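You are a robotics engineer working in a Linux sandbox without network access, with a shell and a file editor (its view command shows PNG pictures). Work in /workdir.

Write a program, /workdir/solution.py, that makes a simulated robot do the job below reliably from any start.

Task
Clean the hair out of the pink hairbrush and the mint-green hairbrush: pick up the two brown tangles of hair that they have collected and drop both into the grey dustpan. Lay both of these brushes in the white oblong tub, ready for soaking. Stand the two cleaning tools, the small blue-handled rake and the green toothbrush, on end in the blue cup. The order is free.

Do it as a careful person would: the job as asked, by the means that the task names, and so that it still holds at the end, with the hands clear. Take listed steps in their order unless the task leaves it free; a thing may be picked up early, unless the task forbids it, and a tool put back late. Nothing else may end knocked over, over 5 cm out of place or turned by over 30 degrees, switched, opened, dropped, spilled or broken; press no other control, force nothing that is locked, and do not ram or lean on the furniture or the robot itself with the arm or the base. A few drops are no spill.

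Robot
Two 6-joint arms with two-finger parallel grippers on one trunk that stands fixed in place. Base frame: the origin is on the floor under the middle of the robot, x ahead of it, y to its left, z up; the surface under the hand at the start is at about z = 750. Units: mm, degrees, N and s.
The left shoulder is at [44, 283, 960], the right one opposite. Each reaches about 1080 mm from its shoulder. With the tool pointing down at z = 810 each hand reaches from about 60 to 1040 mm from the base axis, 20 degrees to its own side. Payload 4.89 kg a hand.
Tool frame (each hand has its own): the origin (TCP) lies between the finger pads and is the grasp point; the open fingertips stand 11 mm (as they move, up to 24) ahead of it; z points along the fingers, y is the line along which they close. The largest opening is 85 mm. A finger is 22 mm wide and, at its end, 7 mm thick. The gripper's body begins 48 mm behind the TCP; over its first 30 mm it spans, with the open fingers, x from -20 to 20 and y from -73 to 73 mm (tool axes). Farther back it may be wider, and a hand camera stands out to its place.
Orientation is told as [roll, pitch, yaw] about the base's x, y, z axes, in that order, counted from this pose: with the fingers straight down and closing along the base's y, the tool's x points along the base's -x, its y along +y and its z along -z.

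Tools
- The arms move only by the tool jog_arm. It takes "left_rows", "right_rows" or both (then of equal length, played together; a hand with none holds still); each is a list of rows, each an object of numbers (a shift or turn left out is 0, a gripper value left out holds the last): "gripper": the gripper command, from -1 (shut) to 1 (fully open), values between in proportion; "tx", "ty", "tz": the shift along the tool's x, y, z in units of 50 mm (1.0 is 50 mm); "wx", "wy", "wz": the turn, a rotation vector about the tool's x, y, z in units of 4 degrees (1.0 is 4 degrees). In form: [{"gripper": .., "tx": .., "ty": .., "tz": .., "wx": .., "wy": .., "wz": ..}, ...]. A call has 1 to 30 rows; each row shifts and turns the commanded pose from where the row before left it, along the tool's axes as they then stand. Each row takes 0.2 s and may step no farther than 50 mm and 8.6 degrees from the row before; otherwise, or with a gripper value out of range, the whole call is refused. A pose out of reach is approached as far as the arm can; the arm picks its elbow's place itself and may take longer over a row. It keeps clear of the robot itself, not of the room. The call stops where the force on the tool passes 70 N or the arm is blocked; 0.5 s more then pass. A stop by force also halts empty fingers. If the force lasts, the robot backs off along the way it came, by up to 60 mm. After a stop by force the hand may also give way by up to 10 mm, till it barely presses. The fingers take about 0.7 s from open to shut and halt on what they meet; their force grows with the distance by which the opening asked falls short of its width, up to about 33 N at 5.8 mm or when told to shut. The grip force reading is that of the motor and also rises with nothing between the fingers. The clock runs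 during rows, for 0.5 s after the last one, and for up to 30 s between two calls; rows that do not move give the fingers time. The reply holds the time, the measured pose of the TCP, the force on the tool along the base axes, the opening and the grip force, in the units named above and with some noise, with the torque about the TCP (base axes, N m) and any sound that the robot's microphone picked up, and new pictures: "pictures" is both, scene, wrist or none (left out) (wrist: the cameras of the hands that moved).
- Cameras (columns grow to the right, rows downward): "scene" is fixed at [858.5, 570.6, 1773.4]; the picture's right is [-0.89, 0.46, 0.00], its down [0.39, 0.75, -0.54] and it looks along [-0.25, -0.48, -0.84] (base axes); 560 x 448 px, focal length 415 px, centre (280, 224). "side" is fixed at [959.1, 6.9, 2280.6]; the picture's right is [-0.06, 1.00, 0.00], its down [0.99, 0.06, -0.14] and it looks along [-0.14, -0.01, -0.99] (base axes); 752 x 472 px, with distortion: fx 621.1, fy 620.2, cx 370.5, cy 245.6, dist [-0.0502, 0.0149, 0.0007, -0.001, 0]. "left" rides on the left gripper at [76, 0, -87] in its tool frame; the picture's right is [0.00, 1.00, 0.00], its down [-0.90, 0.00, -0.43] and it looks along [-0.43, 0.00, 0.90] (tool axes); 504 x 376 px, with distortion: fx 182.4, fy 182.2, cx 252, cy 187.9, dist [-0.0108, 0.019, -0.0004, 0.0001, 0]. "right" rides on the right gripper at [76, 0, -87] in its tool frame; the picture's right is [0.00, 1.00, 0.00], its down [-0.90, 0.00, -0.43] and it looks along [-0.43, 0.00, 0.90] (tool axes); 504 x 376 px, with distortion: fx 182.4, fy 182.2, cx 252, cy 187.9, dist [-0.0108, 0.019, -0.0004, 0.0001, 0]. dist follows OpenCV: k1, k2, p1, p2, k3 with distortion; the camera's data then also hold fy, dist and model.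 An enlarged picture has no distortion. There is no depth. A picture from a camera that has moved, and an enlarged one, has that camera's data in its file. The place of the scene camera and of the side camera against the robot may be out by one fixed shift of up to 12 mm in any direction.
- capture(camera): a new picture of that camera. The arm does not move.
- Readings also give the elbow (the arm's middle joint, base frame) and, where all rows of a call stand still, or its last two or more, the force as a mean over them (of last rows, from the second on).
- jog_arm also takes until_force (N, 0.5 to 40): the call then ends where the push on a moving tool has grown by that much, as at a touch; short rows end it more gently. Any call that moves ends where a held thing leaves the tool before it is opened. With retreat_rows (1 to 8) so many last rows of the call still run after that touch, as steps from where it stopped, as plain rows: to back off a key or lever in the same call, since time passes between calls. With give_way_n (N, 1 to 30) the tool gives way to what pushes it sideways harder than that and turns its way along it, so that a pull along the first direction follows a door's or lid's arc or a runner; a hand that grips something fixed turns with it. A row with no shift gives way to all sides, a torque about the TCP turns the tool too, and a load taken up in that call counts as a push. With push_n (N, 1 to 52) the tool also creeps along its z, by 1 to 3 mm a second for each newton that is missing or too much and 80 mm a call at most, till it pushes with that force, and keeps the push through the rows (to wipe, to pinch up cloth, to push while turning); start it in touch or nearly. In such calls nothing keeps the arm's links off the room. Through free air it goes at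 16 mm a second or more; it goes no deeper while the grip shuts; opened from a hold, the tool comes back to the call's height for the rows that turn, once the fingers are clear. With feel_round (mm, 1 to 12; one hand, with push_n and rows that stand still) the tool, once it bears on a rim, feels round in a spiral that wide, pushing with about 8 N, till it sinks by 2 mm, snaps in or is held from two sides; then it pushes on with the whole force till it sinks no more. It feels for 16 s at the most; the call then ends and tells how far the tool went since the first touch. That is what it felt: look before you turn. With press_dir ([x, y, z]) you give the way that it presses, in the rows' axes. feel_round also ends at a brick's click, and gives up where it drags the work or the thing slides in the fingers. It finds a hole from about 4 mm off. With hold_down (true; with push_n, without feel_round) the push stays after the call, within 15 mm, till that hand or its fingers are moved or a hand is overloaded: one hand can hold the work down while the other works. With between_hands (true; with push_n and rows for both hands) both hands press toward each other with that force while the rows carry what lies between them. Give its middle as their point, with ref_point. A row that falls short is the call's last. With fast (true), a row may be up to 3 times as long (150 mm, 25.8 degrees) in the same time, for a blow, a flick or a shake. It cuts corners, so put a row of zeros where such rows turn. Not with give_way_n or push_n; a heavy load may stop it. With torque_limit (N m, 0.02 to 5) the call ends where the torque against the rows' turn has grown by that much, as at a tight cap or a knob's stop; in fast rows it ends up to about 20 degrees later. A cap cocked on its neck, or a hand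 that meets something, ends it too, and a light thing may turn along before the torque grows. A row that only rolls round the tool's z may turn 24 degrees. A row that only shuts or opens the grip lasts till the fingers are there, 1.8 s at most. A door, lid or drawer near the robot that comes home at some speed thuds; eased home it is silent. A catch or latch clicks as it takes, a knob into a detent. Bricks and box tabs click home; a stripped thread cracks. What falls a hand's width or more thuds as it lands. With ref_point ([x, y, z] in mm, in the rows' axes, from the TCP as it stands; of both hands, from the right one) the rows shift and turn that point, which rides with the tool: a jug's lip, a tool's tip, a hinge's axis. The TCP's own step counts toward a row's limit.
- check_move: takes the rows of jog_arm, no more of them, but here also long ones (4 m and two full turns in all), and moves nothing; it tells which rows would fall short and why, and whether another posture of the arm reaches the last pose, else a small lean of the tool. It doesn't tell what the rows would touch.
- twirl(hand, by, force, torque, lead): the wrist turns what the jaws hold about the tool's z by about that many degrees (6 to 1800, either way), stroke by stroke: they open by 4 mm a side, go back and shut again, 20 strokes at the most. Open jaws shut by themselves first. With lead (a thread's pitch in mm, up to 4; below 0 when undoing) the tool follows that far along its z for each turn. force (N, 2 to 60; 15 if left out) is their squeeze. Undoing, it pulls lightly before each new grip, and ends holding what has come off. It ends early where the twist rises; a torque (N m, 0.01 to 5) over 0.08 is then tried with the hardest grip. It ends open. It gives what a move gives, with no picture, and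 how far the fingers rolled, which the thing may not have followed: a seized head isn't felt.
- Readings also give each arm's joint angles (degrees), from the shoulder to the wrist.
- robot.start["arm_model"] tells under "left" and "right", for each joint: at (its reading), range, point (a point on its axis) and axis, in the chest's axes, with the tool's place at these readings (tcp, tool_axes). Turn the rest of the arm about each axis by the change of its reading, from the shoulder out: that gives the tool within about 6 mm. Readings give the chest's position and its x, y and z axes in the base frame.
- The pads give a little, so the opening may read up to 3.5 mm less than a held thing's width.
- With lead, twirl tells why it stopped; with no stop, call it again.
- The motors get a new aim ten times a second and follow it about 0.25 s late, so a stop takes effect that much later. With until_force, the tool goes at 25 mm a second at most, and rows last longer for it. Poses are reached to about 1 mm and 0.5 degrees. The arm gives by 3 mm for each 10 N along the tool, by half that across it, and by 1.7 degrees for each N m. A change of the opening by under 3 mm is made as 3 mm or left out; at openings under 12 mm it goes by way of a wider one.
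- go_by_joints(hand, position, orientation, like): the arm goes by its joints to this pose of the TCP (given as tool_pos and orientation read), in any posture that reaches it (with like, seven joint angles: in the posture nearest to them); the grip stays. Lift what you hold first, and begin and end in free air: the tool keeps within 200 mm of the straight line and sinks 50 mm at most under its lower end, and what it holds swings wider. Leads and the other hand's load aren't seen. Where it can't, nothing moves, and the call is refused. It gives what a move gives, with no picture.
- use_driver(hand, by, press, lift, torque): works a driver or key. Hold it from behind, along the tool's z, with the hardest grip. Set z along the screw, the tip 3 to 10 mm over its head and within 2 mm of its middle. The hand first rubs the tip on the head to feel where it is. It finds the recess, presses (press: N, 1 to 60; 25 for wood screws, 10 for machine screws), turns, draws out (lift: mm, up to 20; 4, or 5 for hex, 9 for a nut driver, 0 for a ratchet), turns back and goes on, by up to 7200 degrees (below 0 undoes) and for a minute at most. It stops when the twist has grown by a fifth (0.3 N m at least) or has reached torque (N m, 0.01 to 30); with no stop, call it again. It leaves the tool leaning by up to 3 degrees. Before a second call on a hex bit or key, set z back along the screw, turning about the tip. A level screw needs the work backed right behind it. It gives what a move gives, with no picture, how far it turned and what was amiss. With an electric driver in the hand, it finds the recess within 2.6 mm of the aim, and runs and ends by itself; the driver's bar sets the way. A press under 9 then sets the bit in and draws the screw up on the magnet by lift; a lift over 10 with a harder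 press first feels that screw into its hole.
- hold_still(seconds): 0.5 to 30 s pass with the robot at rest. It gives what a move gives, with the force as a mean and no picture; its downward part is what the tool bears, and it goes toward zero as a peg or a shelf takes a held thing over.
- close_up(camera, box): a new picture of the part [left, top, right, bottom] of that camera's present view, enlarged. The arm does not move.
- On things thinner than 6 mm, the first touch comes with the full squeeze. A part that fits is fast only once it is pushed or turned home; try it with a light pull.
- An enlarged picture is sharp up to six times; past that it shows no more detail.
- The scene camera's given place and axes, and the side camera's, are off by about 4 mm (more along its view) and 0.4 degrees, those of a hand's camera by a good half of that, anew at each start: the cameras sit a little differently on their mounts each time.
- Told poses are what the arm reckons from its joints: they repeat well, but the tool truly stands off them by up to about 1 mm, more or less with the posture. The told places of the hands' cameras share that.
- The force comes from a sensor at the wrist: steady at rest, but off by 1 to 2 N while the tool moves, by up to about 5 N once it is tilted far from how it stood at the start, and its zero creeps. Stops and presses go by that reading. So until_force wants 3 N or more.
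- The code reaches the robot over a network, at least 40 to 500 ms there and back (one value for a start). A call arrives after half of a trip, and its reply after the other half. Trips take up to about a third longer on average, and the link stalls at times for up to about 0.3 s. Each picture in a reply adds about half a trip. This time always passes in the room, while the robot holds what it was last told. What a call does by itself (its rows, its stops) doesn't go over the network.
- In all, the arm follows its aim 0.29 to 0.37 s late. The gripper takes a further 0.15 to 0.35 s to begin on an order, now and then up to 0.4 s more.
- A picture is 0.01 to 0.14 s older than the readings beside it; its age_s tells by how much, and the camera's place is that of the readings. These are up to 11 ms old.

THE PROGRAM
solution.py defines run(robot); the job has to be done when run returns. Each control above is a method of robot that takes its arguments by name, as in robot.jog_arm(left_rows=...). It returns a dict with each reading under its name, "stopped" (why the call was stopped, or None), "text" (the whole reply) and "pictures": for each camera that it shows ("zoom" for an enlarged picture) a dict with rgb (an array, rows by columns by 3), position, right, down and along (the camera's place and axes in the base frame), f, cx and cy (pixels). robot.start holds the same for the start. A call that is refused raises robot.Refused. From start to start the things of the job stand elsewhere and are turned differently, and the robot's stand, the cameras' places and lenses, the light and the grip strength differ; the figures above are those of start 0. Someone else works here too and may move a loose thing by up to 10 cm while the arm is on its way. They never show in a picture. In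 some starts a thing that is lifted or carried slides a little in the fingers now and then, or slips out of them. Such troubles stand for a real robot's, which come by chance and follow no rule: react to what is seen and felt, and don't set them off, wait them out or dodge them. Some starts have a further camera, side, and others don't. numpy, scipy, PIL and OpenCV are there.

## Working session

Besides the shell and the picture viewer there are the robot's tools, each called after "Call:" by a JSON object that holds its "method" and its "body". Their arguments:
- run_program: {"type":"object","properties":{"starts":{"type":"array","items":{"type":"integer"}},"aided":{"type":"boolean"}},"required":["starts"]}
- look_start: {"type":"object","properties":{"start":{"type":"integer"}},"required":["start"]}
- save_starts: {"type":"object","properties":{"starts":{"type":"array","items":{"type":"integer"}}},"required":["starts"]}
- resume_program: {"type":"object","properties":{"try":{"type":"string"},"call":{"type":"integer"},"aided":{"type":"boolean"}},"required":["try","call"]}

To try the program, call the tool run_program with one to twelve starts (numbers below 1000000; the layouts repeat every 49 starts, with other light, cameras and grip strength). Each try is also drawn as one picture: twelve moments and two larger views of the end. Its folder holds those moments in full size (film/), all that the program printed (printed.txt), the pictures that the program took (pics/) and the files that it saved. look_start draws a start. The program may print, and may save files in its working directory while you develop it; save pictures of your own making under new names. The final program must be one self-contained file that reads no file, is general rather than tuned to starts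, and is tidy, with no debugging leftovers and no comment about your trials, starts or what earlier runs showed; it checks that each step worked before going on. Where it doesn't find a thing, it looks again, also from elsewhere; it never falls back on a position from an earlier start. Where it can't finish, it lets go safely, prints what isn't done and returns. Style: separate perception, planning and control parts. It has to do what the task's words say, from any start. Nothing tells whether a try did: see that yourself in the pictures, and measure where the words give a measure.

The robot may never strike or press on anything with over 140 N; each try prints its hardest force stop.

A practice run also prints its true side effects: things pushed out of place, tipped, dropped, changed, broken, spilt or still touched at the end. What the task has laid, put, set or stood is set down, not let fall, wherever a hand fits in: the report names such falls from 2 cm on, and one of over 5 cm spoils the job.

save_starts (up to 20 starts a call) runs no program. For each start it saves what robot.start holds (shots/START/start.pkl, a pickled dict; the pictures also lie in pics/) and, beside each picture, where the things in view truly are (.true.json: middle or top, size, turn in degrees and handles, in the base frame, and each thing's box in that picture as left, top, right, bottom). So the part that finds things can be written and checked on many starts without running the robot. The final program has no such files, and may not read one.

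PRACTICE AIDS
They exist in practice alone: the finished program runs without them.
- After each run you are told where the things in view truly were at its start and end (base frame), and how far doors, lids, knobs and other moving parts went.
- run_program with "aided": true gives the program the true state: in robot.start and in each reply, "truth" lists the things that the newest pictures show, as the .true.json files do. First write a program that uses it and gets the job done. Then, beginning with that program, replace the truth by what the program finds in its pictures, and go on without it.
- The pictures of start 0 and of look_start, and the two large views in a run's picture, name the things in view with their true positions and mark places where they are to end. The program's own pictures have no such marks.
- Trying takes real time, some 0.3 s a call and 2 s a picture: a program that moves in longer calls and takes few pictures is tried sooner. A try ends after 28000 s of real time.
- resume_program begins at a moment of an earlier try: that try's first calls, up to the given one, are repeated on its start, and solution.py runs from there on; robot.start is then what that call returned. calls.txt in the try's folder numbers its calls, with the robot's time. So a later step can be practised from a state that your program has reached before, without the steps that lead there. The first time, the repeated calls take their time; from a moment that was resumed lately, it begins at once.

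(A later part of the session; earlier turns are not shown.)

```bash
cd /workdir; sed -n 418,530p src/b_perception.py; cat src/c_planning.py | head -330
```

```text
    def find(self, views, name, near=None):
        """Update one thing from pictures; tell whether it was seen."""
        pose, score = locate(views, name, near)
        as_expected = near is not None and gap(pose, near) < 12
        return self._accept(views, name, Fit(pose, score + 0.12 * as_expected))

    def find_anyhow(self, views, name, point):
        """Update one thing, however it lies, from views of a place from several sides."""
        fit = locate(views, name, flat(*point[:2]), radius=200)
        if name in RODS:
            propped = locate_propped(views, name, point)
            raised = carry(propped.pose, rod_ends(name))[:, 2].max() > TABLE + 10
            if raised and propped.score > fit.score + 0.05:
                fit = propped
        return self._accept(views, name, fit)

    def _accept(self, views, name, fit):
        if fit.score < self.LEAST_SCORE[name] or name in TOOLS and self._is_in_cup(views, name, fit.pose):
            return False
        self.poses[name] = fit.pose
        self.standing.pop(name, None)
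        return True

    def _is_in_cup(self, views, name, pose):
        """Whether a tool that seems to have this pose ends in the cup, or is only seen by way of its mouth."""
        if CUP not in self.poses:
            return False
        rim = spot(self.poses[CUP], 0, 0, CUP_HEIGHT)
        ends = carry(pose, rod_ends(name))
        if np.any((np.linalg.norm(ends[:, :2] - rim[:2], axis=1) < 27) & (ends[:, 2] < rim[2] - 20)):
            return True
        view = max(views, key=lambda each: match([each], MODELS[name], pose[None])[0])
        handle = spot(pose, MODELS[name][0].points.mean(axis=0))
        return handle[2] < TABLE + 20 and view.miss(handle - view.position, rim) < 40

    def find_standing(self, views):
        """Update which tools stand in the cup, from views into it."""
        self.standing = {}
        for name, view in itertools.product(TOOLS, views):
            pose = None if name in self.poses else standing_pose(view, name, self.poses[CUP])
            if pose is not None:
                self.standing.setdefault(name, pose)

    def is_seen(self, view, name, pose):
        """Whether a thing fits this pose in a view that may show only a part of it."""
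        return match([view], MODELS[name], pose[None], least_seen=0.3)[0] > 0.8 * self.LEAST_SCORE[name]

    def is_unmoved(self, view, name):
        pose, _ = locate([view], name, self.poses[name])
        return gap(pose, self.poses[name]) < (8 if name in RODS else 12) and self.is_seen(view, name, pose)

    def find_tangles(self, views, near=None, radius=160.0):
        """Update the tangles, all of them or those round a point; return the ones seen."""
        def in_range(tangle):
            return near is None or np.linalg.norm(tangle.point[:2] - near[:2]) < radius

        sightings = [(view, unit(ray)) for view in views for ray in hair_rays(view)]
        found = []
        for view, ray in sorted(sightings, key=lambda sighting: sighting[1][2]):
            tangle = self._tangle_on(view, ray, [sighting for sighting in sightings if sighting[0] is not view])
            if (in_range(tangle) and self.on_counter(tangle.point, -60)
                    and all(view.miss(ray, other.point) > 35 for other in found)):
                found.append(tangle)
        others = [tangle for tangle in self.tangles if not in_range(tangle)]
        self.tangles = sorted(others + found, key=lambda each: (each.support is None, abs(each.point[1])))[:TANGLES]
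        return found

    def _tangle_on(self, view, ray, other_sightings):
        """The tangle seen along a ray: where other sightings or beliefs put it, else on the highest thing met."""
        def doubt(tangle):
            misses = [other.miss(other_ray, tangle.point) for other, other_ray in other_sightings]
            return min([12] + (misses or [np.linalg.norm(known.point - tangle.point) for known in self.tangles]))

        supports = ((MINT, 44, (5, 120), 32), (PINK, 30, (15, 120), 26),
                    (TUB, 10, (-125, 125), 65), (DUSTPAN, 10, (-40, 172), 120))
        candidates = []
        for name, height, (back, front), half_width in supports:
            if name in self.poses:
                point = view.on_level(ray, self.poses[name][2, 3] + height)
                x, y, _ = spot(inverse(self.poses[name]), point)
                if back < x < front and abs(y) < half_width:
                    candidates.append(Tangle(point, name))
        if not any(candidate.support in VESSELS for candidate in candidates):
            candidates.append(Tangle(view.on_level(ray, TABLE + 6), None))
        return min(candidates, key=doubt)

    def on_counter(self, points, margin):
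        local = (points - self.counter[:3, 3]) @ self.counter[:3, :3]
        return ((local[..., 0] > COUNTER_FRONT + margin) & (local[..., 0] < COUNTER_BACK - margin)
                & (np.abs(local[..., 1]) < 580 - margin))

    def within(self, vessel, points):
        """Whether all the points lie over the floor of the tub or of the dustpan."""
        if vessel not in self.poses:
            return False
        middle, half = {TUB: ((0, 0), (132, 73)), DUSTPAN: ((42, 0), (84, 122))}[vessel]
        return bool(np.all(np.abs(carry(inverse(self.poses[vessel]), points)[:, :2] - middle) < half))

    def loose_tangles(self):
        return [tangle for tangle in self.tangles if not self.within(DUSTPAN, [tangle.point])]

    def has_hair(self, name):
        return any(tangle.support == name for tangle in self.tangles)

    def is_home(self, name):
        if name in TOOLS:
            return name in self.standing
        return name in self.poses and self.within(TUB, carry(self.poses[name], [(-108, 0, 0), (108, 0, 0)]))


# =============================================================================
# Planning
# =============================================================================

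Posture = namedtuple("Posture", "tool elbow wrist knuckle sideways strain")


class Arm:
    """Closed-form kinematics, elbow up. A state is the TCP's x, y, z and the wrist's pitch, roll and spin."""

    def __init__(self, model, chest):
        points, sideways = np.array(model["point"]), np.array(model["axis"][1])
        self.base = points[0] + chest
        self.upper = np.linalg.norm(np.cross(points[3] - points[1], sideways))
        self.fore = np.linalg.norm(np.cross(points[4] - points[3], sideways))
        self.link, self.hand = np.abs(np.array(model["axis"][5:]) @ (model["tcp"] - points[5]))
        self.offset = (points[5] - points[0]) @ sideways
        self.ranges = np.array(model["range"]) + (4, -4)

    def bearing(self, points, offset=0.0):
        x, y = np.moveaxis(points[..., :2] - self.base[:2], -1, 0)
        return np.degrees(np.arctan2(y, x) - np.arcsin(np.clip(offset / np.hypot(x, y), -1, 1)))

    def state_of(self, tools):
        heading = self.bearing(tools[..., :3, 3] - self.hand * tools[..., :3, 2], self.offset)
        wrist = turn("z", -heading) @ tools @ DOWN
        angles = [np.arctan2(wrist[..., 0, 2], wrist[..., 2, 2]), np.arcsin(-wrist[..., 1, 2].clip(-1, 1)),
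                  np.arctan2(wrist[..., 1, 0], wrist[..., 1, 1])]
        return np.concatenate([tools[..., :3, 3], np.degrees(np.stack(angles, axis=-1))], axis=-1)

    def posture(self, states, least_bend=12.0):
        """The tool's pose and the arm's joints for each state; the strain is infinite out of reach."""
        point, (pitch, roll, spin) = states[..., :3], np.moveaxis(states[..., 3:], -1, 0)
        heading = turn("z", self.bearing(point, self.offset + self.hand * np.sin(np.radians(roll))))
        link = heading @ turn("y", pitch)
        tool = moved(link @ turn("x", roll) @ turn("z", spin) @ DOWN, point)
        knuckle = point - self.hand * tool[..., :3, 2]
        ahead, sideways = heading[..., :3, 0], heading[..., :3, 1] * self.offset
        wrist = knuckle - self.link * link[..., :3, 0] - sideways
        out, rise = np.sum((wrist - self.base) * ahead, axis=-1), wrist[..., 2] - self.base[2]
        cosine = (out ** 2 + rise ** 2 - self.upper ** 2 - self.fore ** 2) / (2 * self.upper * self.fore)
        bend = np.arccos(cosine.clip(-1, 1))
        lean = np.arctan2(out, rise) - np.arctan2(self.fore * np.sin(bend), self.upper + self.fore * np.cos(bend))
        elbow = self.base + self.upper * (np.sin(lean)[..., None] * ahead + np.cos(lean)[..., None] * UP)
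        lean, bend = np.degrees(lean), np.degrees(bend)
        allowed = (bend > least_bend) & (bend < 150) & (np.abs(roll) < 72) & (out > 120)
        for joint, angle in ((1, lean), (4, lean + bend - pitch), (6, spin)):
            allowed &= (angle > self.ranges[joint, 0]) & (angle < self.ranges[joint, 1])
        strain = 12 * ramp(bend, 40, 12) + np.abs(spin) / 25 + np.abs(roll) / 15
        return Posture(tool, elbow, wrist, knuckle, sideways, np.where(allowed, strain, np.inf))

    def strain(self, tools):
        """The strain of each tool pose; infinite where the arm can't take it."""
        posture = self.posture(self.state_of(tools))
        return np.where(twist(posture.tool, tools) < 1, posture.strain, np.inf)

    def link_spheres(self, posture):
        """Centres and radii of spheres that fill the arm from the shoulder to the last joint."""
        _, elbow, wrist, knuckle, sideways, _ = posture
        links = ((self.base + sideways, elbow + sideways, 8, 58), (elbow, wrist, 10, 44),
                 (wrist - 0.1 * sideways, wrist + sideways, 5, 42), (wrist + sideways, knuckle, 4, 48))
        centres = np.concatenate([np.linspace(a, b, count, axis=-2) for a, b, count, _ in links], axis=-2)
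        return centres, np.concatenate([np.full(count, radius) for _, _, count, radius in links])


# The gripper's base, the wrist, the camera and the connector, as spheres in the tool frame.
HAND_BODY = np.array([(0, 0, z, 42) for z in range(-112, -270, -30)] + [(50, 0, -100, 12), (-52, 0, -140, 30)]
                     + [(x, y, z, 14) for x in (74, 92) for y in (-9, 9) for z in (-92, -110)], float)

FOOTPRINTS = {TUB: [(-135, 135, -76, 76, TUB_HEIGHT)], DUSTPAN: [(-43, 172, -123, 123, 55)]}
ROBOT_BOXES = [(-150, 170, -560, 560, 60), (-80, 60, -50, 50, 1200)]
PARKED = {"left": moved(DOWN, (400, 640, 1170)), "right": moved(DOWN, (400, -640, 1170))}
PARKED_BOXES = {"left": [(-50, 480, 480, 850, 750)], "right": [(-50, 480, -850, -480, 750)]}
SURVEY_POSES = {hand: [moved(turn("y", pitch) @ DOWN, (x, y, 1223)) for x, pitch in ((470, 1), (760, -14))]
                for hand, y in (("left", 300), ("right", -230))}
TANGLE_OPENING = 54.0
GRASP_SLACK = 22.0
FLOORS = {TUB: TUB_FLOOR, DUSTPAN: PAN_FLOOR}
CUP_BERTH = "the room that a tool in the cup may lean into"


def boxes_at(pose, boxes):
    """Boxes as pairs of the frame at their middle and their half sizes."""
    return [(pose @ shift((x0 + x1) / 2, (y0 + y1) / 2, top / 2), np.array([x1 - x0, y1 - y0, top]) / 2)
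            for x0, x1, y0, y1, top in boxes]


def skin(name):
    """Points spread over a rod's underside and top."""
    return np.vstack([lattice(np.linspace(x0, x1, int((x1 - x0) / 10) + 2), (y0, 0, y1), (2, top))
                      for x0, x1, y0, y1, top in BOXES[name]])


def distance_to(boxes, centres, radii=0.0, enough=40.0):
    """For each row of spheres, its least distance to the boxes, up to `enough`."""
    radii = np.broadcast_to(radii, centres.shape[:-1])
    least = np.full(radii.shape, enough)
    for pose, half in boxes:
        extent = np.abs(pose[:3, :3]) @ half + enough
        near = np.abs(centres[..., 0] - pose[0, 3]) - radii < extent[0]
        near &= np.abs(centres[..., 1] - pose[1, 3]) - radii < extent[1]
        if near.any():
            beyond = np.abs((centres[near] - pose[:3, 3]) @ pose[:3, :3]) - half
            distance = np.linalg.norm(np.maximum(beyond, 0), axis=1) + np.minimum(beyond.max(axis=1), 0)
            least[near] = np.minimum(least[near], distance - radii[near])
    return least.min(axis=-1)


def tips_at(orientations, points, opening):
    """Tool poses whose shut fingers reach down to the points, and no corner of the open ones lower."""
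    lean_x, lean_y = orientations[..., 2, 0], orientations[..., 2, 1]
    corner = -np.sign(lean_x) * 11 * ramp(np.abs(lean_x), 0.1, 0.7)
    tools = moved(orientations, points - fingertip(10) * orientations[..., :3, 2]
                  - corner[..., None] * orientations[..., :3, 0] * (1, 1, 0))
    return moved(tools, (11 * np.abs(lean_x) + (opening / 2 + 7) * np.abs(lean_y))[..., None] * UP)


def approach(tools, rise, back):
    """For each tool pose the way to it: a pose to look from, one close above it, and itself."""
    jaw = tools[..., :3, 1]
    above = moved(tools, rise * unit(UP - jaw * jaw[..., 2:]))
    return np.stack([moved(above, back * unit(UP - 2 * tools[..., :3, 2])), above, tools], axis=-3)


def rod_grasps(name, for_cup):
    """For each grip of a rod: the opening, tool poses in its frame with the fingertips down beside it, and costs."""
    rod = ROD[name]
    if for_cup:
        pitch, roll, spin = lattice((-28, -35, -45), [0], [180]).T
    else:
        pitch, roll, spin = lattice(range(-60, 61, 10), (0, -5, 5, -10, 10) if name in BRUSHES else [0], (0, 180)).T
    orientations = turn("x", roll) @ turn("y", pitch) @ turn("z", spin) @ DOWN
    handle_unseen = (spin == 180) == (name in BRUSHES)
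    costs = 0.5 * np.abs(pitch) + 3 * np.abs(roll) + 8 * handle_unseen
    for rank, (x, width) in enumerate([rod.standing_grip] if for_cup else rod.grips):
        tips = np.array([x, 0, 0.3 if name in BRUSHES else -0.7])
        yield width + GRASP_SLACK, tips_at(orientations, tips, width + GRASP_SLACK), costs + 15 * rank


Way = namedtuple("Way", "hand look above touch opening cost")
Goal = namedtuple("Goal", "vessel poses costs rise back")
Load = namedtuple("Load", "name pose way")


class Planner:
    """Chooses hands, grasps, releases and paths that are in reach and keep clear of the scene."""

    def __init__(self, start, scene):
        self.arms = {hand: Arm(start["arm_model"][hand], start["chest position"]) for hand in HANDS}
        self.scene = scene

    # ---- collisions

    def obstacles(self, hand, without=()):
        scene = self.scene
        boxes = boxes_at(flat(0, 0), ROBOT_BOXES + PARKED_BOXES[other_hand(hand)])
        if scene.counter is not None:
            boxes += boxes_at(scene.counter, [(COUNTER_BACK, COUNTER_BACK + 400, -2000, 2000, 2000)])
        for name, pose in scene.poses.items():
            if name not in without:
                boxes += boxes_at(pose, BOXES[name])
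        if CUP in scene.poses:
            for angle in range(45, 360, 45):
                boxes += boxes_at(scene.poses[CUP] @ turn("z", angle), BOXES[CUP])
            for name, pose in scene.standing.items():
                length = 2 * ROD[name].half_length
                if CUP_BERTH not in without:
                    boxes += boxes_at(scene.poses[CUP], [(*(0.45 * length * np.array([-1, 1, -1, 1])), length)])
                elif pose is not None:
                    boxes += boxes_at(pose, [(-length / 2, length / 2 - CUP_HEIGHT, -15, 15, 12)])
        if TANGLE not in without:
            for (x, y, z), _ in scene.tangles:
                boxes += boxes_at(flat(x, y), [(-16, 16, -16, 16, 1.5 * (z - TABLE))])
        return boxes

    def clearance(self, hand, posture, opening, boxes, load=None):
        """The room to spare round the arm, the hand and its load (points in the tool frame)."""
        fingers = gripper_spheres(opening)
        centres, radii = self.arms[hand].link_spheres(posture)
        centres = np.concatenate([centres, carry(posture.tool, HAND_BODY[:, :3])], axis=-2)
        radii = np.concatenate([radii + 10, HAND_BODY[:, 3] + 8])
        room = np.minimum(distance_to(boxes, centres, radii), np.min(centres[..., 2] - radii, axis=-1) - TABLE - 12)
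        room = np.minimum(room, distance_to(boxes, carry(posture.tool, fingers[:, :3]), fingers[:, 3] + 3))
        return room if load is None else np.minimum(room, distance_to(boxes, carry(posture.tool, load)))

    def _strain(self, hand, ways):
        arm = self.arms[hand]
        unbroken = np.ptp(arm.state_of(ways)[..., 5], axis=-1) < 90
        return np.where(unbroken, arm.strain(ways).max(axis=-1), np.inf)

    def _crowding(self, hand, ways, opening, boxes, load=None):
        arm = self.arms[hand]
        states = arm.state_of(ways)
        states = np.concatenate(list(np.linspace(states[:, :-1], states[:, 1:], 3, endpoint=False)) + [states[:, -1:]], 1)
        room = self.clearance(hand, arm.posture(states), opening, boxes, load).min(axis=-1)
        return np.where(room > 0, 12 * ramp(room, 8, 0), np.inf)

    def _best(self, hands, ways, costs, opening, without, load=None):
        """The cheapest of the ways that one of the hands can go, or None."""
        best = None
        for hand in hands:
            totals = costs + self._strain(hand, ways)
            order = np.argsort(totals)[:np.isfinite(totals).sum()]
            boxes = self.obstacles(hand, without)
            for first in range(0, len(order), 24):
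                batch = order[first:first + 24]
                if best and totals[batch[0]] >= best.cost - 4:
                    break
                checked = totals[batch] + self._crowding(hand, ways[batch], opening, boxes, load)
                if checked.min() < (best.cost if best else np.inf):
                    best = Way(hand, *ways[batch[np.argmin(checked)], :3], opening, checked.min())
        return best

    # ---- free moves

    def path(self, hand, start, end, opening, load=None, without=()):
        """Tool poses from one free pose to another, as low as the things between allow; or None."""
        arm, boxes = self.arms[hand], self.obstacles(hand, without)
        ends = arm.state_of(np.array([start, end]))
        ends[:, 5] = ends[:, 5].clip(*(arm.ranges[6] * 0.999))
        spare = self.clearance(hand, arm.posture(ends), opening, boxes, load) - 2
        inward = np.pad(unit(arm.base[:2] - ends[:, :2]), ((0, 0), (0, 4)))
        detours = lattice(range(0, 361, 30), (0, 40, 120, 240))
        for lift, draw in sorted(detours.tolist(), key=lambda detour: detour[0] + 1.5 * detour[1]):
            vias = ends + draw * inward * (np.linalg.norm(ends[:, :3] - arm.base, axis=1, keepdims=True) > 650)
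            vias[:, 2] = np.maximum(vias[:, 2], ends[:, 2].min() + lift)
            states = np.vstack([self._line(a, b) for a, b in zip([ends[0], *vias], [*vias, ends[1]])] + [ends[1:]])
            posture = arm.posture(states, least_bend=5.0)
            wanted = np.minimum(spare[0] + 0.1 * gap(posture.tool, start), spare[1] + 0.1 * gap(posture.tool, end))
            if (np.isfinite(posture.strain).all()
                    and np.all(self.clearance(hand, posture, opening, boxes, load) > np.minimum(wanted, 22))):
                return posture.tool
        return None

    @staticmethod
    def _line(a, b):
        count = int(np.ceil(max(np.linalg.norm(b[:3] - a[:3]) / 15, np.linalg.norm(b[3:] - a[3:]) / 4)))
        return np.linspace(a, b, count, endpoint=False)

    def viewpoints(self, point, distance):
        """Ways of one hand, each a single pose, from which its camera sees a point from above and from two sides."""
        options = []
        for hand in HANDS:
            tilt, extra = lattice(range(0, 51, 10), (0, 70, 140)).T
            tools = turn("z", self.arms[hand].bearing(point)) @ turn("y", -tilt) @ DOWN
            tools = moved(tools, point - (distance + extra)[:, None] * tools[:, :3, 2])
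            options.append([self._best([hand], approach(tools @ shift(*offset, 0), 0, 0), 0.5 * tilt + 0.1 * extra, OPEN, ())
                            for offset in ((-70, 0), (-20, 80), (-20, -80))])
        ways = min(options, key=lambda option: sum(way.cost if way else 100 for way in option))
        return [way for way in ways if way]

    # ---- tangles

    def pinch(self, tangle, retry=0, hands=HANDS, like=None):
        """The way to pinch a tangle right above what it rests on; each retry aims a little differently."""
        if tangle.support in BRUSHES:
            tools, costs = self._pinches_on_brush(tangle, retry)
            without = (TANGLE, tangle.support)
        else:
            spin, pitch, aside = lattice(range(0, 360, 15), range(-30, 31, 10), (0, -6, 6)).T
            point = np.r_[tangle.point[:2], TABLE + FLOORS.get(tangle.support, 0) + 0.5]
            tools = tips_at(turn("z", spin) @ turn("y", pitch) @ DOWN,
                            point + aside[:, None] * turn("z", spin)[:, :3, 0], TANGLE_OPENING)
            costs = 0.7 * np.abs(pitch) + 3 * np.abs(aside) + 20 * (retry > 0) * np.sin(np.radians(spin - 60 * retry)) ** 2
            without = (TANGLE,)
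        return self._best(hands, approach(tools, 40, 55), costs + unlike(tools, like), TANGLE_OPENING, without)

    def _pinches_on_brush(self, tangle, retry):
        """Hair that stands in the mint brush's bristles is prised loose by fingers that shut across the brush."""
        brush, upright = self.scene.poses[tangle.support], tangle.support == MINT
        along = -2 - retry % 3 if upright else 2
        point = np.r_[tangle.point[:2], TABLE + BRISTLE_HEIGHT - 2 - retry % 2] + along * brush[:3, 0]
        spins = [side + spin for side in (0, 180) for spin in (-20, -10, 0)] if upright else range(0, 360, 15)
        spin, pitch, roll = lattice(spins, range(-15, 16, 5), (0, -6, 6, -12, 12)).T
        orientations = turn("z", yaw_of(brush) + spin) @ turn("y", pitch) @ turn("x", roll) @ DOWN
        costs = (0.7 * np.abs(pitch) + 1.5 * np.abs(roll) + 10 * (1 - np.cos(np.radians(spin)))
                 + 15 * np.abs(np.sin(np.radians(spin + 10 * upright))))
        return moved(orientations, point - fingertip(10) * orientations[:, :3, 2]), costs

    def sidestep(self, way):
        """A single pose beside a way's first, with room under the hand for a brush's head."""
        asides = np.array([50, -50, 30, -30])
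        tools = way.look @ flat(0, asides, 0 * asides, 0)
        head = lattice(range(-30, 31, 15), range(-30, 31, 15), (30, 55))
        return self._best([way.hand], approach(tools, 0, 0), 50 - np.abs(asides), 0, (TANGLE,), head)

    def drop(self, hand, like=None):
        """The way to let a tangle go just above a free part of the dustpan's floor."""
        points = carry(self.scene.poses[DUSTPAN], lattice([45], (-45, 0, 45), [PAN_FLOOR + 20]))
        taken = sum(100 * ramp(np.linalg.norm(points - tangle.point, axis=1), 90, 20) for tangle in self.scene.tangles)
        which, spin, pitch = lattice(range(3), range(0, 360, 15), (0, -15, 15)).T
        which = which.astype(int)
        tools = tips_at(turn("z", spin) @ turn("y", pitch) @ DOWN, points[which], TANGLE_OPENING)
        costs = (taken + np.array([0, 20, 0]))[which] + 0.5 * np.abs(pitch) + unlike(tools, like)
        return self._best([hand], approach(tools, 70, 70), costs, TANGLE_OPENING, (TANGLE,))

    # ---- brushes and tools

    def goal(self, name):
        return self._tub_goal(name) if name in BRUSHES else self._cup_goal(name)

    def _tub_goal(self, name):
        """Poses along a free side of the tub, rolled so that the hand leans off the wall; else on what is in it."""
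        tub, axis = self.scene.poses[TUB], ROD[name].height
        side, offset, roll, yaw = lattice((-1, 1), (33, 37, 27), (10, 15, 20, 26), (0, 180)).T
        poses = (tub @ flat(0, side * offset, 0 * side, TUB_FLOOR + axis + 2 + 0.4 * roll)
                 @ turn("x", side * roll) @ turn("z", yaw) @ shift(0, 0, -axis))
        room = distance_to(self.obstacles(HANDS[0], (name, TUB, TANGLE)), carry(poses, skin(name)))
        if room.max() < 8:
            poses = moved(poses, 24 * UP)
        return Goal(TUB, poses, 0.3 * roll + 0.8 * np.abs(offset - 33), 95, 50)

    def _cup_goal(self, name):
        """Upright poses on the cup's floor, on the side that a tool already there leaves free."""
        foot = spot(self.scene.poses[CUP], 0, 0, CUP_FLOOR + 3)
        for other in self.scene.standing.values():
            if other is not None:
                foot = foot + 13 * unit(other[:3, 0] * (1, 1, 0)) + 8 * UP
        heading, lean = lattice(range(0, 360, 10), (0, 6, -6)).T
        poses = (shift(foot) @ turn("z", heading) @ turn("y", 90 - lean)
                 @ shift(-ROD[name].half_length, 0, -ROD[name].height))
        return Goal(CUP, poses, np.abs(lean), 135 if self.scene.standing else 115, 80)

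    @staticmethod
    def table_goal(pose):
        return Goal(None, moved(pose, 2 * UP)[None], np.zeros(1), 40, 55)

    def release(self, load, goal, like=None):
        """The way to bring a held rod to one of the goal's poses."""
```

```bash
cd /workdir; sed -n 331,470p src/c_planning.py
```

```text
        name, held, grasp = load
        tools = goal.poses @ inverse(held)
        ways = approach(tools, goal.rise, goal.back)
        costs = goal.costs + unlike(tools, like)
        without = (name, TANGLE, CUP_BERTH) if goal.vessel == CUP else (name, TANGLE)
        if goal.vessel:
            ways, costs = self._looking_past_load(ways, costs, goal.vessel)
        opening = grasp.opening - GRASP_SLACK + (11 if name in BRUSHES else 26)
        return self._best([grasp.hand], ways, costs, opening, without, carry(held, skin(name)))

    @staticmethod
    def _looking_past_load(ways, costs, vessel):
        """The ways, each with several first poses from which the vessel is seen beside the load."""
        above = ways[:, 1]
        if vessel == CUP:
            looks = [(above @ shift(0, aside, -40) @ turn("y", 22), 0) for aside in (50, -50)]
        else:
            uphill = above[:, :3, 1] * np.sign(above[:, 2:3, 1])
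            looks = [(moved(ways[:, 0], aside * uphill), cost) for aside, cost in ((100, 0), (50, 15), (0, 30))]
        return (np.concatenate([np.concatenate([look[:, None], ways[:, 1:]], axis=1) for look, _ in looks]),
                np.concatenate([costs + cost for _, cost in looks]))

    def _grasps(self, name, pose, hand, for_cup, like=None):
        """All the ways to grasp a rod at this pose with this hand, cheapest first."""
        boxes, found = self.obstacles(hand, (name, TANGLE)), []
        for opening, grasps, costs in rod_grasps(name, for_cup):
            ways = approach(pose @ grasps, 25, 80)
            costs = costs + self._strain(hand, ways) + unlike(ways[:, 2], like)
            usable = np.isfinite(costs)
            if usable.any():
                costs[usable] += self._crowding(hand, ways[usable], opening, boxes)
            found += [Way(hand, *way, opening, cost) for way, cost in zip(ways, costs) if np.isfinite(cost)]
        return sorted(found, key=lambda way: way.cost)

    def _transfer(self, name, pose, grasps, goal):
        """The first of the grasps from which the rod can be brought to the goal, or None."""
        for grasp in grasps[:8]:
            release = self.release(Load(name, inverse(grasp.touch) @ pose, grasp), goal)
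            if release:
                return grasp._replace(cost=grasp.cost + release.cost)
        return None

    def grasp(self, name, goal, hands=HANDS, like=None, pose=None):
        """The way to grasp a rod so that the same hand can bring it to the goal, or None."""
        pose = self.scene.poses[name] if pose is None else pose
        return cheapest(self._transfer(name, pose, self._grasps(name, pose, hand, goal.vessel == CUP, like), goal)
                        for hand in hands)

    def free_places(self, name):
        """Level poses for a rod on the open counter, with a cost for the nearness of other things."""
        poses = flat(*lattice(range(300, 951, 40), range(-280, 401, 40), range(0, 360, 30)).T)
        points = carry(poses, lattice(np.linspace(-1, 1, 9) * ROD[name].half_length, [0], [10]))
        boxes = [box for other, pose in self.scene.poses.items() if other != name
                 for box in boxes_at(pose, BOXES[other] + FOOTPRINTS.get(other, []))]
        boxes += [box for (x, y, _), _ in self.scene.tangles for box in boxes_at(flat(x, y), [(-20, 20, -20, 20, 20)])]
        room = distance_to(boxes, points, enough=110.0)
        seam = np.abs((spot(poses, -25, 0, 0) - self.scene.counter[:3, 3]) @ self.scene.counter[:3, 0])
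        usable = self.scene.on_counter(points, 60).all(axis=1) & (room > 45) & (seam > 50)
        return poses[usable], 20 * ramp(room[usable], 110, 45)

    def relay(self, name, goal):
        """A place to lay a rod that can't go to its goal in one grasp, and from which it can; or None."""
        pose = self.scene.poses[name]
        grasps = {hand: self._grasps(name, pose, hand, False) for hand in HANDS}
        places, costs = self.free_places(name)
        costs = costs + gap(places, pose) / 60 + twist(places, pose) / 30
        first, last = np.full((2, len(places)), np.inf)
        _, regrasps, regrasp_costs = next(rod_grasps(name, goal.vessel == CUP))
        for hand in HANDS:
            for grasp in grasps[hand][:2]:
                ways = approach(places @ inverse(pose) @ grasp.touch, 40, 55)
                first = np.minimum(first, grasp.cost + self._strain(hand, ways))
            for regrasp in regrasps[np.argsort(regrasp_costs)[:3]]:
                onward = self._strain(hand, approach(goal.poses @ regrasp, goal.rise, goal.back)).min()
                last = np.minimum(last, onward + self._strain(hand, approach(places @ regrasp, 25, 80)))
        costs = costs + first + last
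        for index in np.argsort(costs)[:min(120, np.isfinite(costs).sum())]:
            stop = self.table_goal(places[index])
            if (any(self._transfer(name, pose, grasps[hand][:2], stop) for hand in HANDS)
                    and self.grasp(name, goal, pose=places[index])):
                return stop
        return None

    def drag(self, name, hands=HANDS, like=None):
        """The way to press shut fingertips on a rod that is out of reach, and the pull that draws it nearer."""
        pose = self.scene.poses[name]
        tops = [(-50, 0, 13), (-65, 0, 13), (-82, 0, 13), (60, 0, 27), (85, 0, 27)] if name in BRUSHES else [(10, 0, 10)]
        points = carry(pose, tops)
        options = []
        for hand in hands:
            bearing = self.arms[hand].bearing(pose[:3, 3])
            which, tilt, spin = lattice(range(len(tops)), range(0, 56, 5), (0, -90, 90, -160, 160)).T
            orientations = turn("z", bearing) @ turn("y", -tilt) @ turn("z", spin) @ DOWN
            lowest = -np.clip(orientations[:, 2, :2] / 0.25, -1, 1) * (11, 7)
            tips = np.einsum("nij,nj->ni", orientations[:, :3, :3], np.c_[lowest, np.full(len(lowest), fingertip(0))])
            tools = moved(orientations, points[which.astype(int)] - tips)
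            costs = 3 * which + 0.4 * tilt + unlike(tools, like)
            for pull, pull_cost in self._pulls(name, hand)[:3]:
                ways = np.concatenate([approach(tools, 20, 85), moved(tools, pull)[:, None]], axis=1)
                way = self._best([hand], ways, costs + pull_cost, 0, (name,))
                if way:
                    options.append((way, pull))
        return min(options, key=lambda option: option[0].cost, default=(None, None))

    def _pulls(self, name, hand):
        """Level pulls toward the robot along which a rod meets nothing, cheapest first."""
        pose = self.scene.poses[name]
        heading, length = lattice(range(120, 241, 15), (130, 100, 70, 45)).T
        pulls = turn("z", heading)[:, :3, 0] * length[:, None]
        swept = np.concatenate([carry(pose, skin(name)) + share * pulls[:, None] for share in (0.3, 0.65, 1)], axis=1)
        room = distance_to(self.obstacles(hand, (name, TANGLE)), swept)
        gain = pulls @ unit(self.arms[hand].base - pose[:3, 3])
        costs = 25 * ramp(room, 40, 5) - 0.2 * gain
        return [(pulls[i], costs[i]) for i in np.argsort(costs) if room[i] > 5]


def spread_out(points):
    """Places on the table under these points, leaving out unknown ones and those close to an earlier one."""
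    places = []
    for point in points:
        if point is not None and all(np.linalg.norm(point[:2] - place[:2]) > 80 for place in places):
            places.append(np.r_[point[:2], TABLE])
    return places


def other_hand(hand):
    return HANDS[hand == "left"]


def cheapest(ways):
    return min((way for way in ways if way), key=lambda way: way.cost, default=None)


def unlike(tools, like):
    """A cost that makes a second plan keep to the tool's orientation of the first."""
    return 0.0 if like is None else np.minimum(twist(tools, like), 40)
```

```bash
cd /workdir; cat src/d_control.py
```

```text
# =============================================================================
# Control
# =============================================================================

class Setback(Exception):
    """A step didn't work; the scene has to be looked at again."""


class Hands:
    """The robot's calls, in terms of poses."""

    def __init__(self, robot):
        self.robot = robot
        self.reading = robot.start
        self.camera_errors = {hand: camera_error(robot.start["pictures"][hand], self.tool(hand)) for hand in HANDS}

    def tool(self, hand):
        pose = shift(self.reading[hand + "_tool_pos"])
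        pose[:3, :3] = Rotation.from_euler("xyz", self.reading[hand + "_orientation"], degrees=True).as_matrix()
        return pose @ DOWN

    def opening(self, hand):
        return self.reading[hand + "_gripper_width"]

    def _jog(self, hand, rows, **options):
        for first in range(0, len(rows), 30):
            self.reading = self.robot.jog_arm(**{hand + "_rows": rows[first:first + 30]}, **options)
            if self.reading["stopped"]:
                break
        return self.reading["stopped"]

    def follow(self, hand, poses, step=46.0, opening=None, **options):
        """Move through the poses in even rows of at most `step` mm; return why it stopped, if it did."""
        poses = np.concatenate([self.tool(hand)[None], poses])
        effort = np.maximum(gap(poses[1:], poses[:-1]) / step, twist(poses[1:], poses[:-1]) / 8.0)
        effort = np.r_[0, np.cumsum(effort + 1e-6)]
        marks = np.linspace(0, effort[-1], int(np.ceil(effort[-1])) + 1)
        points = np.column_stack([np.interp(marks, effort, column) for column in poses[:, :3, 3].T])
        turns = Slerp(effort, Rotation.from_matrix(poses[:, :3, :3]))(marks)
        shifts = turns[:-1].inv().apply(np.diff(points, axis=0)) / 50
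        spins = (turns[:-1].inv() * turns[1:]).as_rotvec(degrees=True) / 4
        rows = [dict(zip(("tx", "ty", "tz", "wx", "wy", "wz"), row)) for row in np.hstack([shifts, spins]).tolist()]
        if opening is not None:
            rows[0]["gripper"] = self._command(opening)
        return self._jog(hand, rows, **options)

    def set_opening(self, hand, opening):
        self._jog(hand, [{"gripper": self._command(opening)}])
        return self.opening(hand)

    @staticmethod
    def _command(opening):
        return float(np.clip(opening / 42.5 - 1, -1, 1))

    def look(self, hand, box=None):
        """The view of a hand's camera: all of it, or a part enlarged."""
        if box is None:
            picture = self.robot.capture(camera=hand)["pictures"][hand]
        else:
            picture = self.robot.close_up(camera=hand, box=[int(side) for side in box])["pictures"]["zoom"]
        tool = self.tool(hand)
        position = picture["position"] - tool[:3, :3] @ self.camera_errors[hand]
        return View({**picture, "position": position}, tool, self.opening(hand))

    def look_past_fingers(self, hand):
        rows, columns = self.robot.start["pictures"][hand]["rgb"].shape[:2]
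        return self.look(hand, (0.22 * columns, 0, 0.78 * columns, 0.56 * rows))

    def look_closely(self, hand, view, point, radius):
        """An enlargement of the part of the hand's present view round a point."""
        size = np.array(view.rays.shape[1::-1])
        half = np.clip(radius * view.focal[0] / ((point - view.position) @ view.axes[2]) / size[1], 0.085, 0.4) * size
        middle = np.clip(view.project(point), half, size - half)
        return self.look(hand, (*(middle - half), *(middle + half)))


class Job:
    """The steps of the job, each with its checks."""

    ROUNDS = 16
    TRIES = 7

    def __init__(self, robot):
        self.hands = Hands(robot)
        self.scene = Scene()
        self.planner = Planner(robot.start, self.scene)
        self.troubles = (Setback, robot.Refused)
        self.failures = Counter()
        self.in_doubt = set()
        self.last_seen = {}
        self.load = None
        self.way_in = None

    def run(self):
        """Work through what a survey shows to be undone, until one shows nothing; return what is left."""
        self.attempt("survey", self.survey)
        for _ in range(self.ROUNDS):
            steps = [name for name in self.undone() if self.failures[name] < self.TRIES]
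            if not steps:
                break
            for name in sorted(steps, key=lambda each: self.failures[each] // 2):
                step = self.clear_hair if name == TANGLE else functools.partial(self.put_away, name)
                if not self.scene.has_hair(name) and not self.attempt(name, step):
                    break
            self.attempt("survey", self.survey)
        for hand in HANDS:
            self.attempt("parking", functools.partial(self.park, hand))
        return self.undone()

    def undone(self):
        scene = self.scene
        hair = [TANGLE] if scene.loose_tangles() or len(scene.tangles) < TANGLES else []
        return hair + [name for name in RODS if not scene.is_home(name) or name in self.in_doubt]

    def attempt(self, name, step):
        try:
            step()
        except self.troubles as trouble:
            print(f"{name}: {trouble}")
            self.failures[name] += 1
            self.in_doubt.add(name)
            self.let_go_safely()
            return False
        self.in_doubt.discard(name)
        return True

    def let_go_safely(self):
        """After a setback: back out, and put what is still held back where it was, or else straight down."""
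        for remedy in (self.withdraw, self.put_back, self.lower_and_open):
            try:
                remedy()
            except self.troubles as trouble:
                print(f"letting go: {trouble}")
        self.load = self.way_in = None

    def put_back(self):
        if self.load:
            way = self.load.way
            self.travel(way.hand, way.look)
            self.hover(way)
            self.feel(way.hand, way.touch)
            self.let_go(way)
            self.withdraw()

    def lower_and_open(self):
        if self.load:
            tool = self.hands.tool(self.load.way.hand)
            self.way_in = way = self.load.way._replace(look=tool, above=tool)
            self.feel(way.hand, moved(tool, (TABLE - tool[2, 3]) * UP))
            self.let_go(way)
            self.withdraw()

    # ---- moving

    def move(self, hand, poses, **options):
        """Move through the poses; a stop that wasn't asked for, or the loss of the load, is a setback."""
        stopped = self.hands.follow(hand, poses, **options)
        self.check_grip(stopped)
        if stopped and "until_force" not in options:
            raise Setback(stopped)

    def check_grip(self, stopped=None):
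        if self.load:
            name, hand = self.load.name, self.load.way.hand
            self.last_seen[name] = self.hands.tool(hand)[:3, 3]
            if "left the tool" in (stopped or "") if name == TANGLE else self.hands.opening(hand) < 2.5:
                self.load = None
                raise Setback("it is not in the fingers")

    def travel(self, hand, pose, opening=None):
        """Go through free air, with whatever the hand holds."""
        load = carry(self.load.pose, skin(self.load.name)) if self.holds_rod(hand) else None
        width = max(self.hands.opening(hand), opening or 0)
        path = self.planner.path(hand, self.hands.tool(hand), pose, width, load)
        if path is None:
            raise Setback("no free path")
        self.move(hand, path, opening=opening)
        if gap(self.hands.tool(hand), pose) > 15 or twist(self.hands.tool(hand), pose) > 10:
            raise Setback("the arm fell short")

    def park(self, hand):
        if gap(self.hands.tool(hand), PARKED[hand]) > 20:
            self.travel(hand, PARKED[hand], OPEN)

    def hover(self, way):
        self.way_in = way
        self.move(way.hand, [way.look, way.above], step=20, opening=None if self.load else way.opening)

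    def feel(self, hand, pose):
        """Move slowly to a pose, stopping at a touch; return by how much the hand stays short of it."""
        self.move(hand, [pose], step=4.8, until_force=4.0)
        return gap(self.hands.tool(hand), pose)

    def let_go(self, way):
        self.load = None
        self.hands.set_opening(way.hand, way.opening)

    def withdraw(self):
        """Go back out along the way by which a hand has come down."""
        way = self.way_in
        if way:
            below = self.hands.tool(way.hand)[2, 3] < way.above[2, 3]
            self.move(way.hand, [way.above, way.look] if below else [way.look], step=15)
            self.way_in = None

    def home_in(self, plan, update, mark):
        """Look and plan until the plan holds still, and come to hover; return the way, or None if there is none.

        `plan(last way)` makes a way, `update(hand, view)` renews the beliefs that it rests on, and
        `mark(view)` tells whether they still hold when the hand has come close.
        """
        way, before = plan(None), None
        for _ in range(6):
            if way is None:
                return None
            update(way.hand, self.look_from(way))
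            tool, way = self.hands.tool(way.hand), plan(way)
            if way and gap(way.look, tool) < 25 and twist(way.look, tool) < 25:
                self.hover(way)
                load = self.load
                if mark(self.look(way.hand)) and load is self.load or before and gap(before.touch, way.touch) < 4:
                    return way
                before = way
                self.withdraw()
        raise Setback("the plan keeps changing")

    # ---- looking

    def look(self, hand):
        """The view of a hand's camera, less the rod that the hand holds; a slide of that rod is noted."""
        view = self.hands.look(hand)
        if not self.holds_rod(hand):
            return view
        tool = self.hands.tool(hand)
        pose = slid_pose(view, self.load.name, tool, self.load.pose)
        if pose is not None:
            self.load = self.load._replace(pose=pose)
        return view.without(self.load.name, tool @ self.load.pose)

    def look_from(self, way):
        self.park(other_hand(way.hand))
        self.travel(way.hand, way.look, None if self.load else OPEN)
        return self.look(way.hand)

    def look_round(self, point, distance, radius):
        """Enlarged views of a place from several sides."""
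        return [self.hands.look_closely(way.hand, self.look_from(way), point, radius)
                for way in self.planner.viewpoints(point, distance)]

    def survey(self):
        """Find everything from high up, then look from close by for what is missing or in doubt."""
        views = []
        aside = (0, 60, -60)[sum(self.failures.values()) % 3]
        for hand in sorted(HANDS, key=lambda each: self.hands.tool(each)[2, 3]):
            for pose in sorted(SURVEY_POSES[hand], key=lambda each: gap(each, self.hands.tool(hand))):
                self.travel(hand, moved(pose, (0, aside, 0)), OPEN)
                views.append(self.hands.look_past_fingers(hand))
        scene = self.scene
        self.last_seen.update({name: pose[:3, 3] for name, pose in scene.poses.items()})
        scene.survey(views)
        for name in VESSELS + RODS:
            if name in self.in_doubt or name not in scene.poses and name not in scene.standing:
                self.search(name, views)
        if TANGLE in self.in_doubt or len(scene.tangles) < TANGLES:
            self.search_tangles()

    def search(self, name, overview):
        """Look for a thing where the overview best suggests it, where it last was, and in the cup."""
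        hint = self.scene.poses.pop(name, None)
        if hint is None:
            hint = best_of(locate([view], name) for view in overview).pose
        for place in spread_out([hint[:3, 3], self.last_seen.get(name)]):
            views = self.look_round(place, 260, 230)
            if views and self.scene.find_anyhow(views, name, place):
                return
        if name in TOOLS and CUP in self.scene.poses:
            self.look_into_cup()

    def search_tangles(self):
        scene = self.scene
        seen = spread_out([tangle.point for tangle in scene.loose_tangles()])
        likely = [spot(scene.poses[name], 50, 0, 0) for name in BRUSHES + (DUSTPAN, TUB) if name in scene.poses]
        for index, place in enumerate(spread_out(seen + [self.last_seen.get(TANGLE)] + likely)):
            if index < len(seen) or len(scene.tangles) < TANGLES:
                scene.find_tangles(self.look_round(place, 200, 170), near=place)

    def look_into_cup(self):
        views = self.look_round(spot(self.scene.poses[CUP], 0, 0, CUP_HEIGHT), 210, 130)
        if not views:
            raise Setback("no way to look into the cup")
        self.refind(CUP, *views)
        self.scene.find_standing(views)

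    def refind(self, name, *views):
        if not self.scene.find(views, name, near=self.scene.poses[name]):
            raise Setback(f"the {name} is no longer where it was")

    def need(self, *names):
        for name in names:
            if name not in self.scene.poses:
                raise Setback(f"the {name} was not found")

    # ---- hair

    def clear_hair(self):
        self.need(DUSTPAN)
        for _ in range(8):
            loose = self.scene.loose_tangles()
            if not loose:
                break
            tangle = next((each for each in loose if self.planner.pinch(each)), None)
            brush = next((each.support for each in loose if each.support in BRUSHES), None)
            if tangle:
                if self.pinch(tangle):
                    self.drop_in_dustpan()
            elif brush:
                self.draw_nearer(brush)
            else:
                raise Setback("there is no room to pinch it")
        if TANGLE in self.undone():
            raise Setback("not both are seen in the dustpan")

    def pinch(self, tangle):
        """Take a tangle in the fingers; tell whether there was a way to it."""
        def plan(last):
            if last:
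                return self.planner.pinch(tangle, self.failures[TANGLE], [last.hand], last.touch)
            hands = [hand for hand in HANDS if self.planner.drop(hand)]
            return self.planner.pinch(tangle, self.failures[TANGLE], hands)

        def update(_, view):
            nonlocal tangle
            if tangle.support in BRUSHES:
                self.refind(tangle.support, view)
            seen = self.scene.find_tangles([view], near=tangle.point)
            seen = [each for each in seen if not self.scene.within(DUSTPAN, [each.point])]
            if not seen:
                raise Setback("it is no longer where it was")
            tangle = min(seen, key=lambda each: np.linalg.norm(each.point - tangle.point))

        way = self.home_in(plan, update, lambda view: hair_at(view, tangle.point, 8))
        if way is None:
            return False
        if self.feel(way.hand, way.touch) > 8:
            raise Setback("something is in the fingers' way")
        if self.hands.set_opening(way.hand, 0) > 6:
            self.let_go(way)
            raise Setback("the fingers met more than hair")
        self.load = Load(TANGLE, None, way)
        self.scene.tangles = [each for each in self.scene.tangles if each is not tangle]
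        self.withdraw()
        view = self.look(way.hand)
        if hair_at(view, tangle.point, 20) and not hair_at(view, spot(way.look, 0, 0, fingertip(0)), 12):
            self.load = None
            raise Setback("it stayed behind")
        if tangle.support in BRUSHES and not self.still_lies(tangle.support, way, view):
            raise Setback("the brush came up with the hair")
        return True

    def still_lies(self, brush, way, view):
        """Whether a brush has stayed on the table: it is where it was, or it doesn't follow a step aside."""
        if self.scene.is_unmoved(view, brush):
            return True
        aside = self.planner.sidestep(way)
        if aside is None or not self.scene.find([view], brush, self.scene.poses[brush]):
            return False
        self.move(way.hand, [aside.look], step=15)
        return self.scene.is_unmoved(self.look(way.hand), brush)

    def drop_in_dustpan(self):
        hand = self.load.way.hand
        way = self.home_in(lambda last: self.planner.drop(hand, last and last.touch),
                           lambda _, view: self.refind(DUSTPAN, view),
                           lambda view: self.scene.is_unmoved(view, DUSTPAN))
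        if way is None:
            raise Setback("no way to the dustpan")
        self.feel(hand, way.touch)
        self.let_go(way)
        self.withdraw()
        before = len(self.scene.tangles)
        self.scene.find_tangles([self.look(hand)], near=way.touch[:3, 3], radius=60)
        if len(self.scene.tangles) <= before:
            raise Setback("it is not seen in the dustpan")

    # ---- brushes and tools

    def holds_rod(self, hand):
        return self.load is not None and self.load.way.hand == hand and self.load.name != TANGLE

    def put_away(self, name):
        self.need(TUB if name in BRUSHES else CUP)
        for _ in range(7):
            goal = self.planner.goal(name)
            # A brush that came into the tub by a mishap is laid there anew, if the hand can get at it.
            if self.scene.is_home(name) and not (name in self.in_doubt and name in BRUSHES
                                                 and self.planner.grasp(name, goal)):
                return
            self.need(name)
            if not self.planner.grasp(name, goal):
                goal = self.planner.relay(name, goal)
            if goal is None:
                self.draw_nearer(name)
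            elif self.pick_up(name, goal):
                self.put_down(goal)
                self.in_doubt.discard(name)
        raise Setback("it doesn't get to its place")

    def draw_nearer(self, name):
        """Slide a rod that can't be worked on where it lies toward the robot, under the shut fingertips."""
        pull = None

        def plan(last):
            nonlocal pull
            way, pull = self.planner.drag(name, [last.hand], last.touch) if last else self.planner.drag(name)
            return way

        way = self.home_in(plan, lambda _, view: self.refind(name, view), lambda view: self.scene.is_unmoved(view, name))
        if way is None:
            raise Setback(f"no way to the {name}")
        hand, before = way.hand, self.scene.poses[name]
        self.feel(hand, moved(way.touch, -6 * UP))
        tool = self.hands.tool(hand)
        self.way_in = way._replace(above=moved(way.above, pull), look=moved(way.look, pull))
        self.hands.follow(hand, [moved(tool, pull)], step=8, push_n=6, press_dir=(-tool[2, :3]).tolist())
        self.withdraw()
        self.hands.set_opening(hand, OPEN)
        view = self.look(hand)
        self.scene.poses[name] = moved(before, pull / 2)
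        self.refind(name, view)
        self.scene.tangles = [tangle for tangle in self.scene.tangles if tangle.support != name]
        self.scene.find_tangles([view], near=self.scene.poses[name][:3, 3])
        if gap(self.scene.poses[name], before) < 15:
            raise Setback(f"the {name} didn't come along")

    def pick_up(self, name, goal):
        """Take a rod so that it can be brought to the goal; tell whether there was a way to it."""
        def plan(last):
            return self.planner.grasp(name, goal, [last.hand], last.touch) if last else self.planner.grasp(name, goal)

        def update(hand, view):
            self.refind(name, view)
            if name == RAKE:
                self.refind(name, self.hands.look_closely(hand, view, spot(self.scene.poses[name], -21, 0, 6), 95))

        way = self.home_in(plan, update, lambda view: self.scene.is_unmoved(view, name))
        if way is None:
            return False
        if self.feel(way.hand, way.touch) > 6:
            raise Setback("something is in the fingers' way")
        self.hands.set_opening(way.hand, 0)
        self.load = Load(name, inverse(self.hands.tool(way.hand)) @ self.scene.poses.pop(name), way)
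        self.withdraw()
        return True

    def put_down(self, goal):
        name, vessel = self.load.name, goal.vessel

        def update(_, view):
            nonlocal goal
            if vessel:
                self.refind(vessel, view)
                goal = self.planner.goal(name)

        way = self.home_in(lambda last: self.planner.release(self.load, goal, last and last.touch), update,
                           lambda view: not vessel or self.scene.is_unmoved(view, vessel))
        if way is None:
            raise Setback("no way to put it down")
        if self.feel(way.hand, way.touch) > 14:
            raise Setback("it touched too early")
        if vessel == CUP:
            self.leave_in_cup(name, way)
            return
        laid = self.hands.tool(way.hand) @ self.load.pose
        self.let_go(way)
        self.scene.poses[name] = flat(*laid[:2, 3], yaw_of(laid))
        self.withdraw()
        self.hands.set_opening(way.hand, OPEN)
        self.refind(name, self.look(way.hand))

    def leave_in_cup(self, name, way):
        """Let a tool go in the cup, back out from beside it, and see that it stands there."""
        if not self.scene.is_unmoved(self.look(way.hand), CUP):
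            raise Setback("the cup has moved")
        self.let_go(way)
        self.scene.standing[name] = None
        back = self.hands.tool(way.hand) @ shift(0, 0, -110)
        self.way_in = way._replace(above=back, look=back)
        self.withdraw()
        self.look_into_cup()
        if name not in self.scene.standing:
            raise Setback("it is not seen in the cup")


def run(robot):
    undone = Job(robot).run()
    print("Not done: " + ", ".join(undone) if undone else "The job is done.")
```

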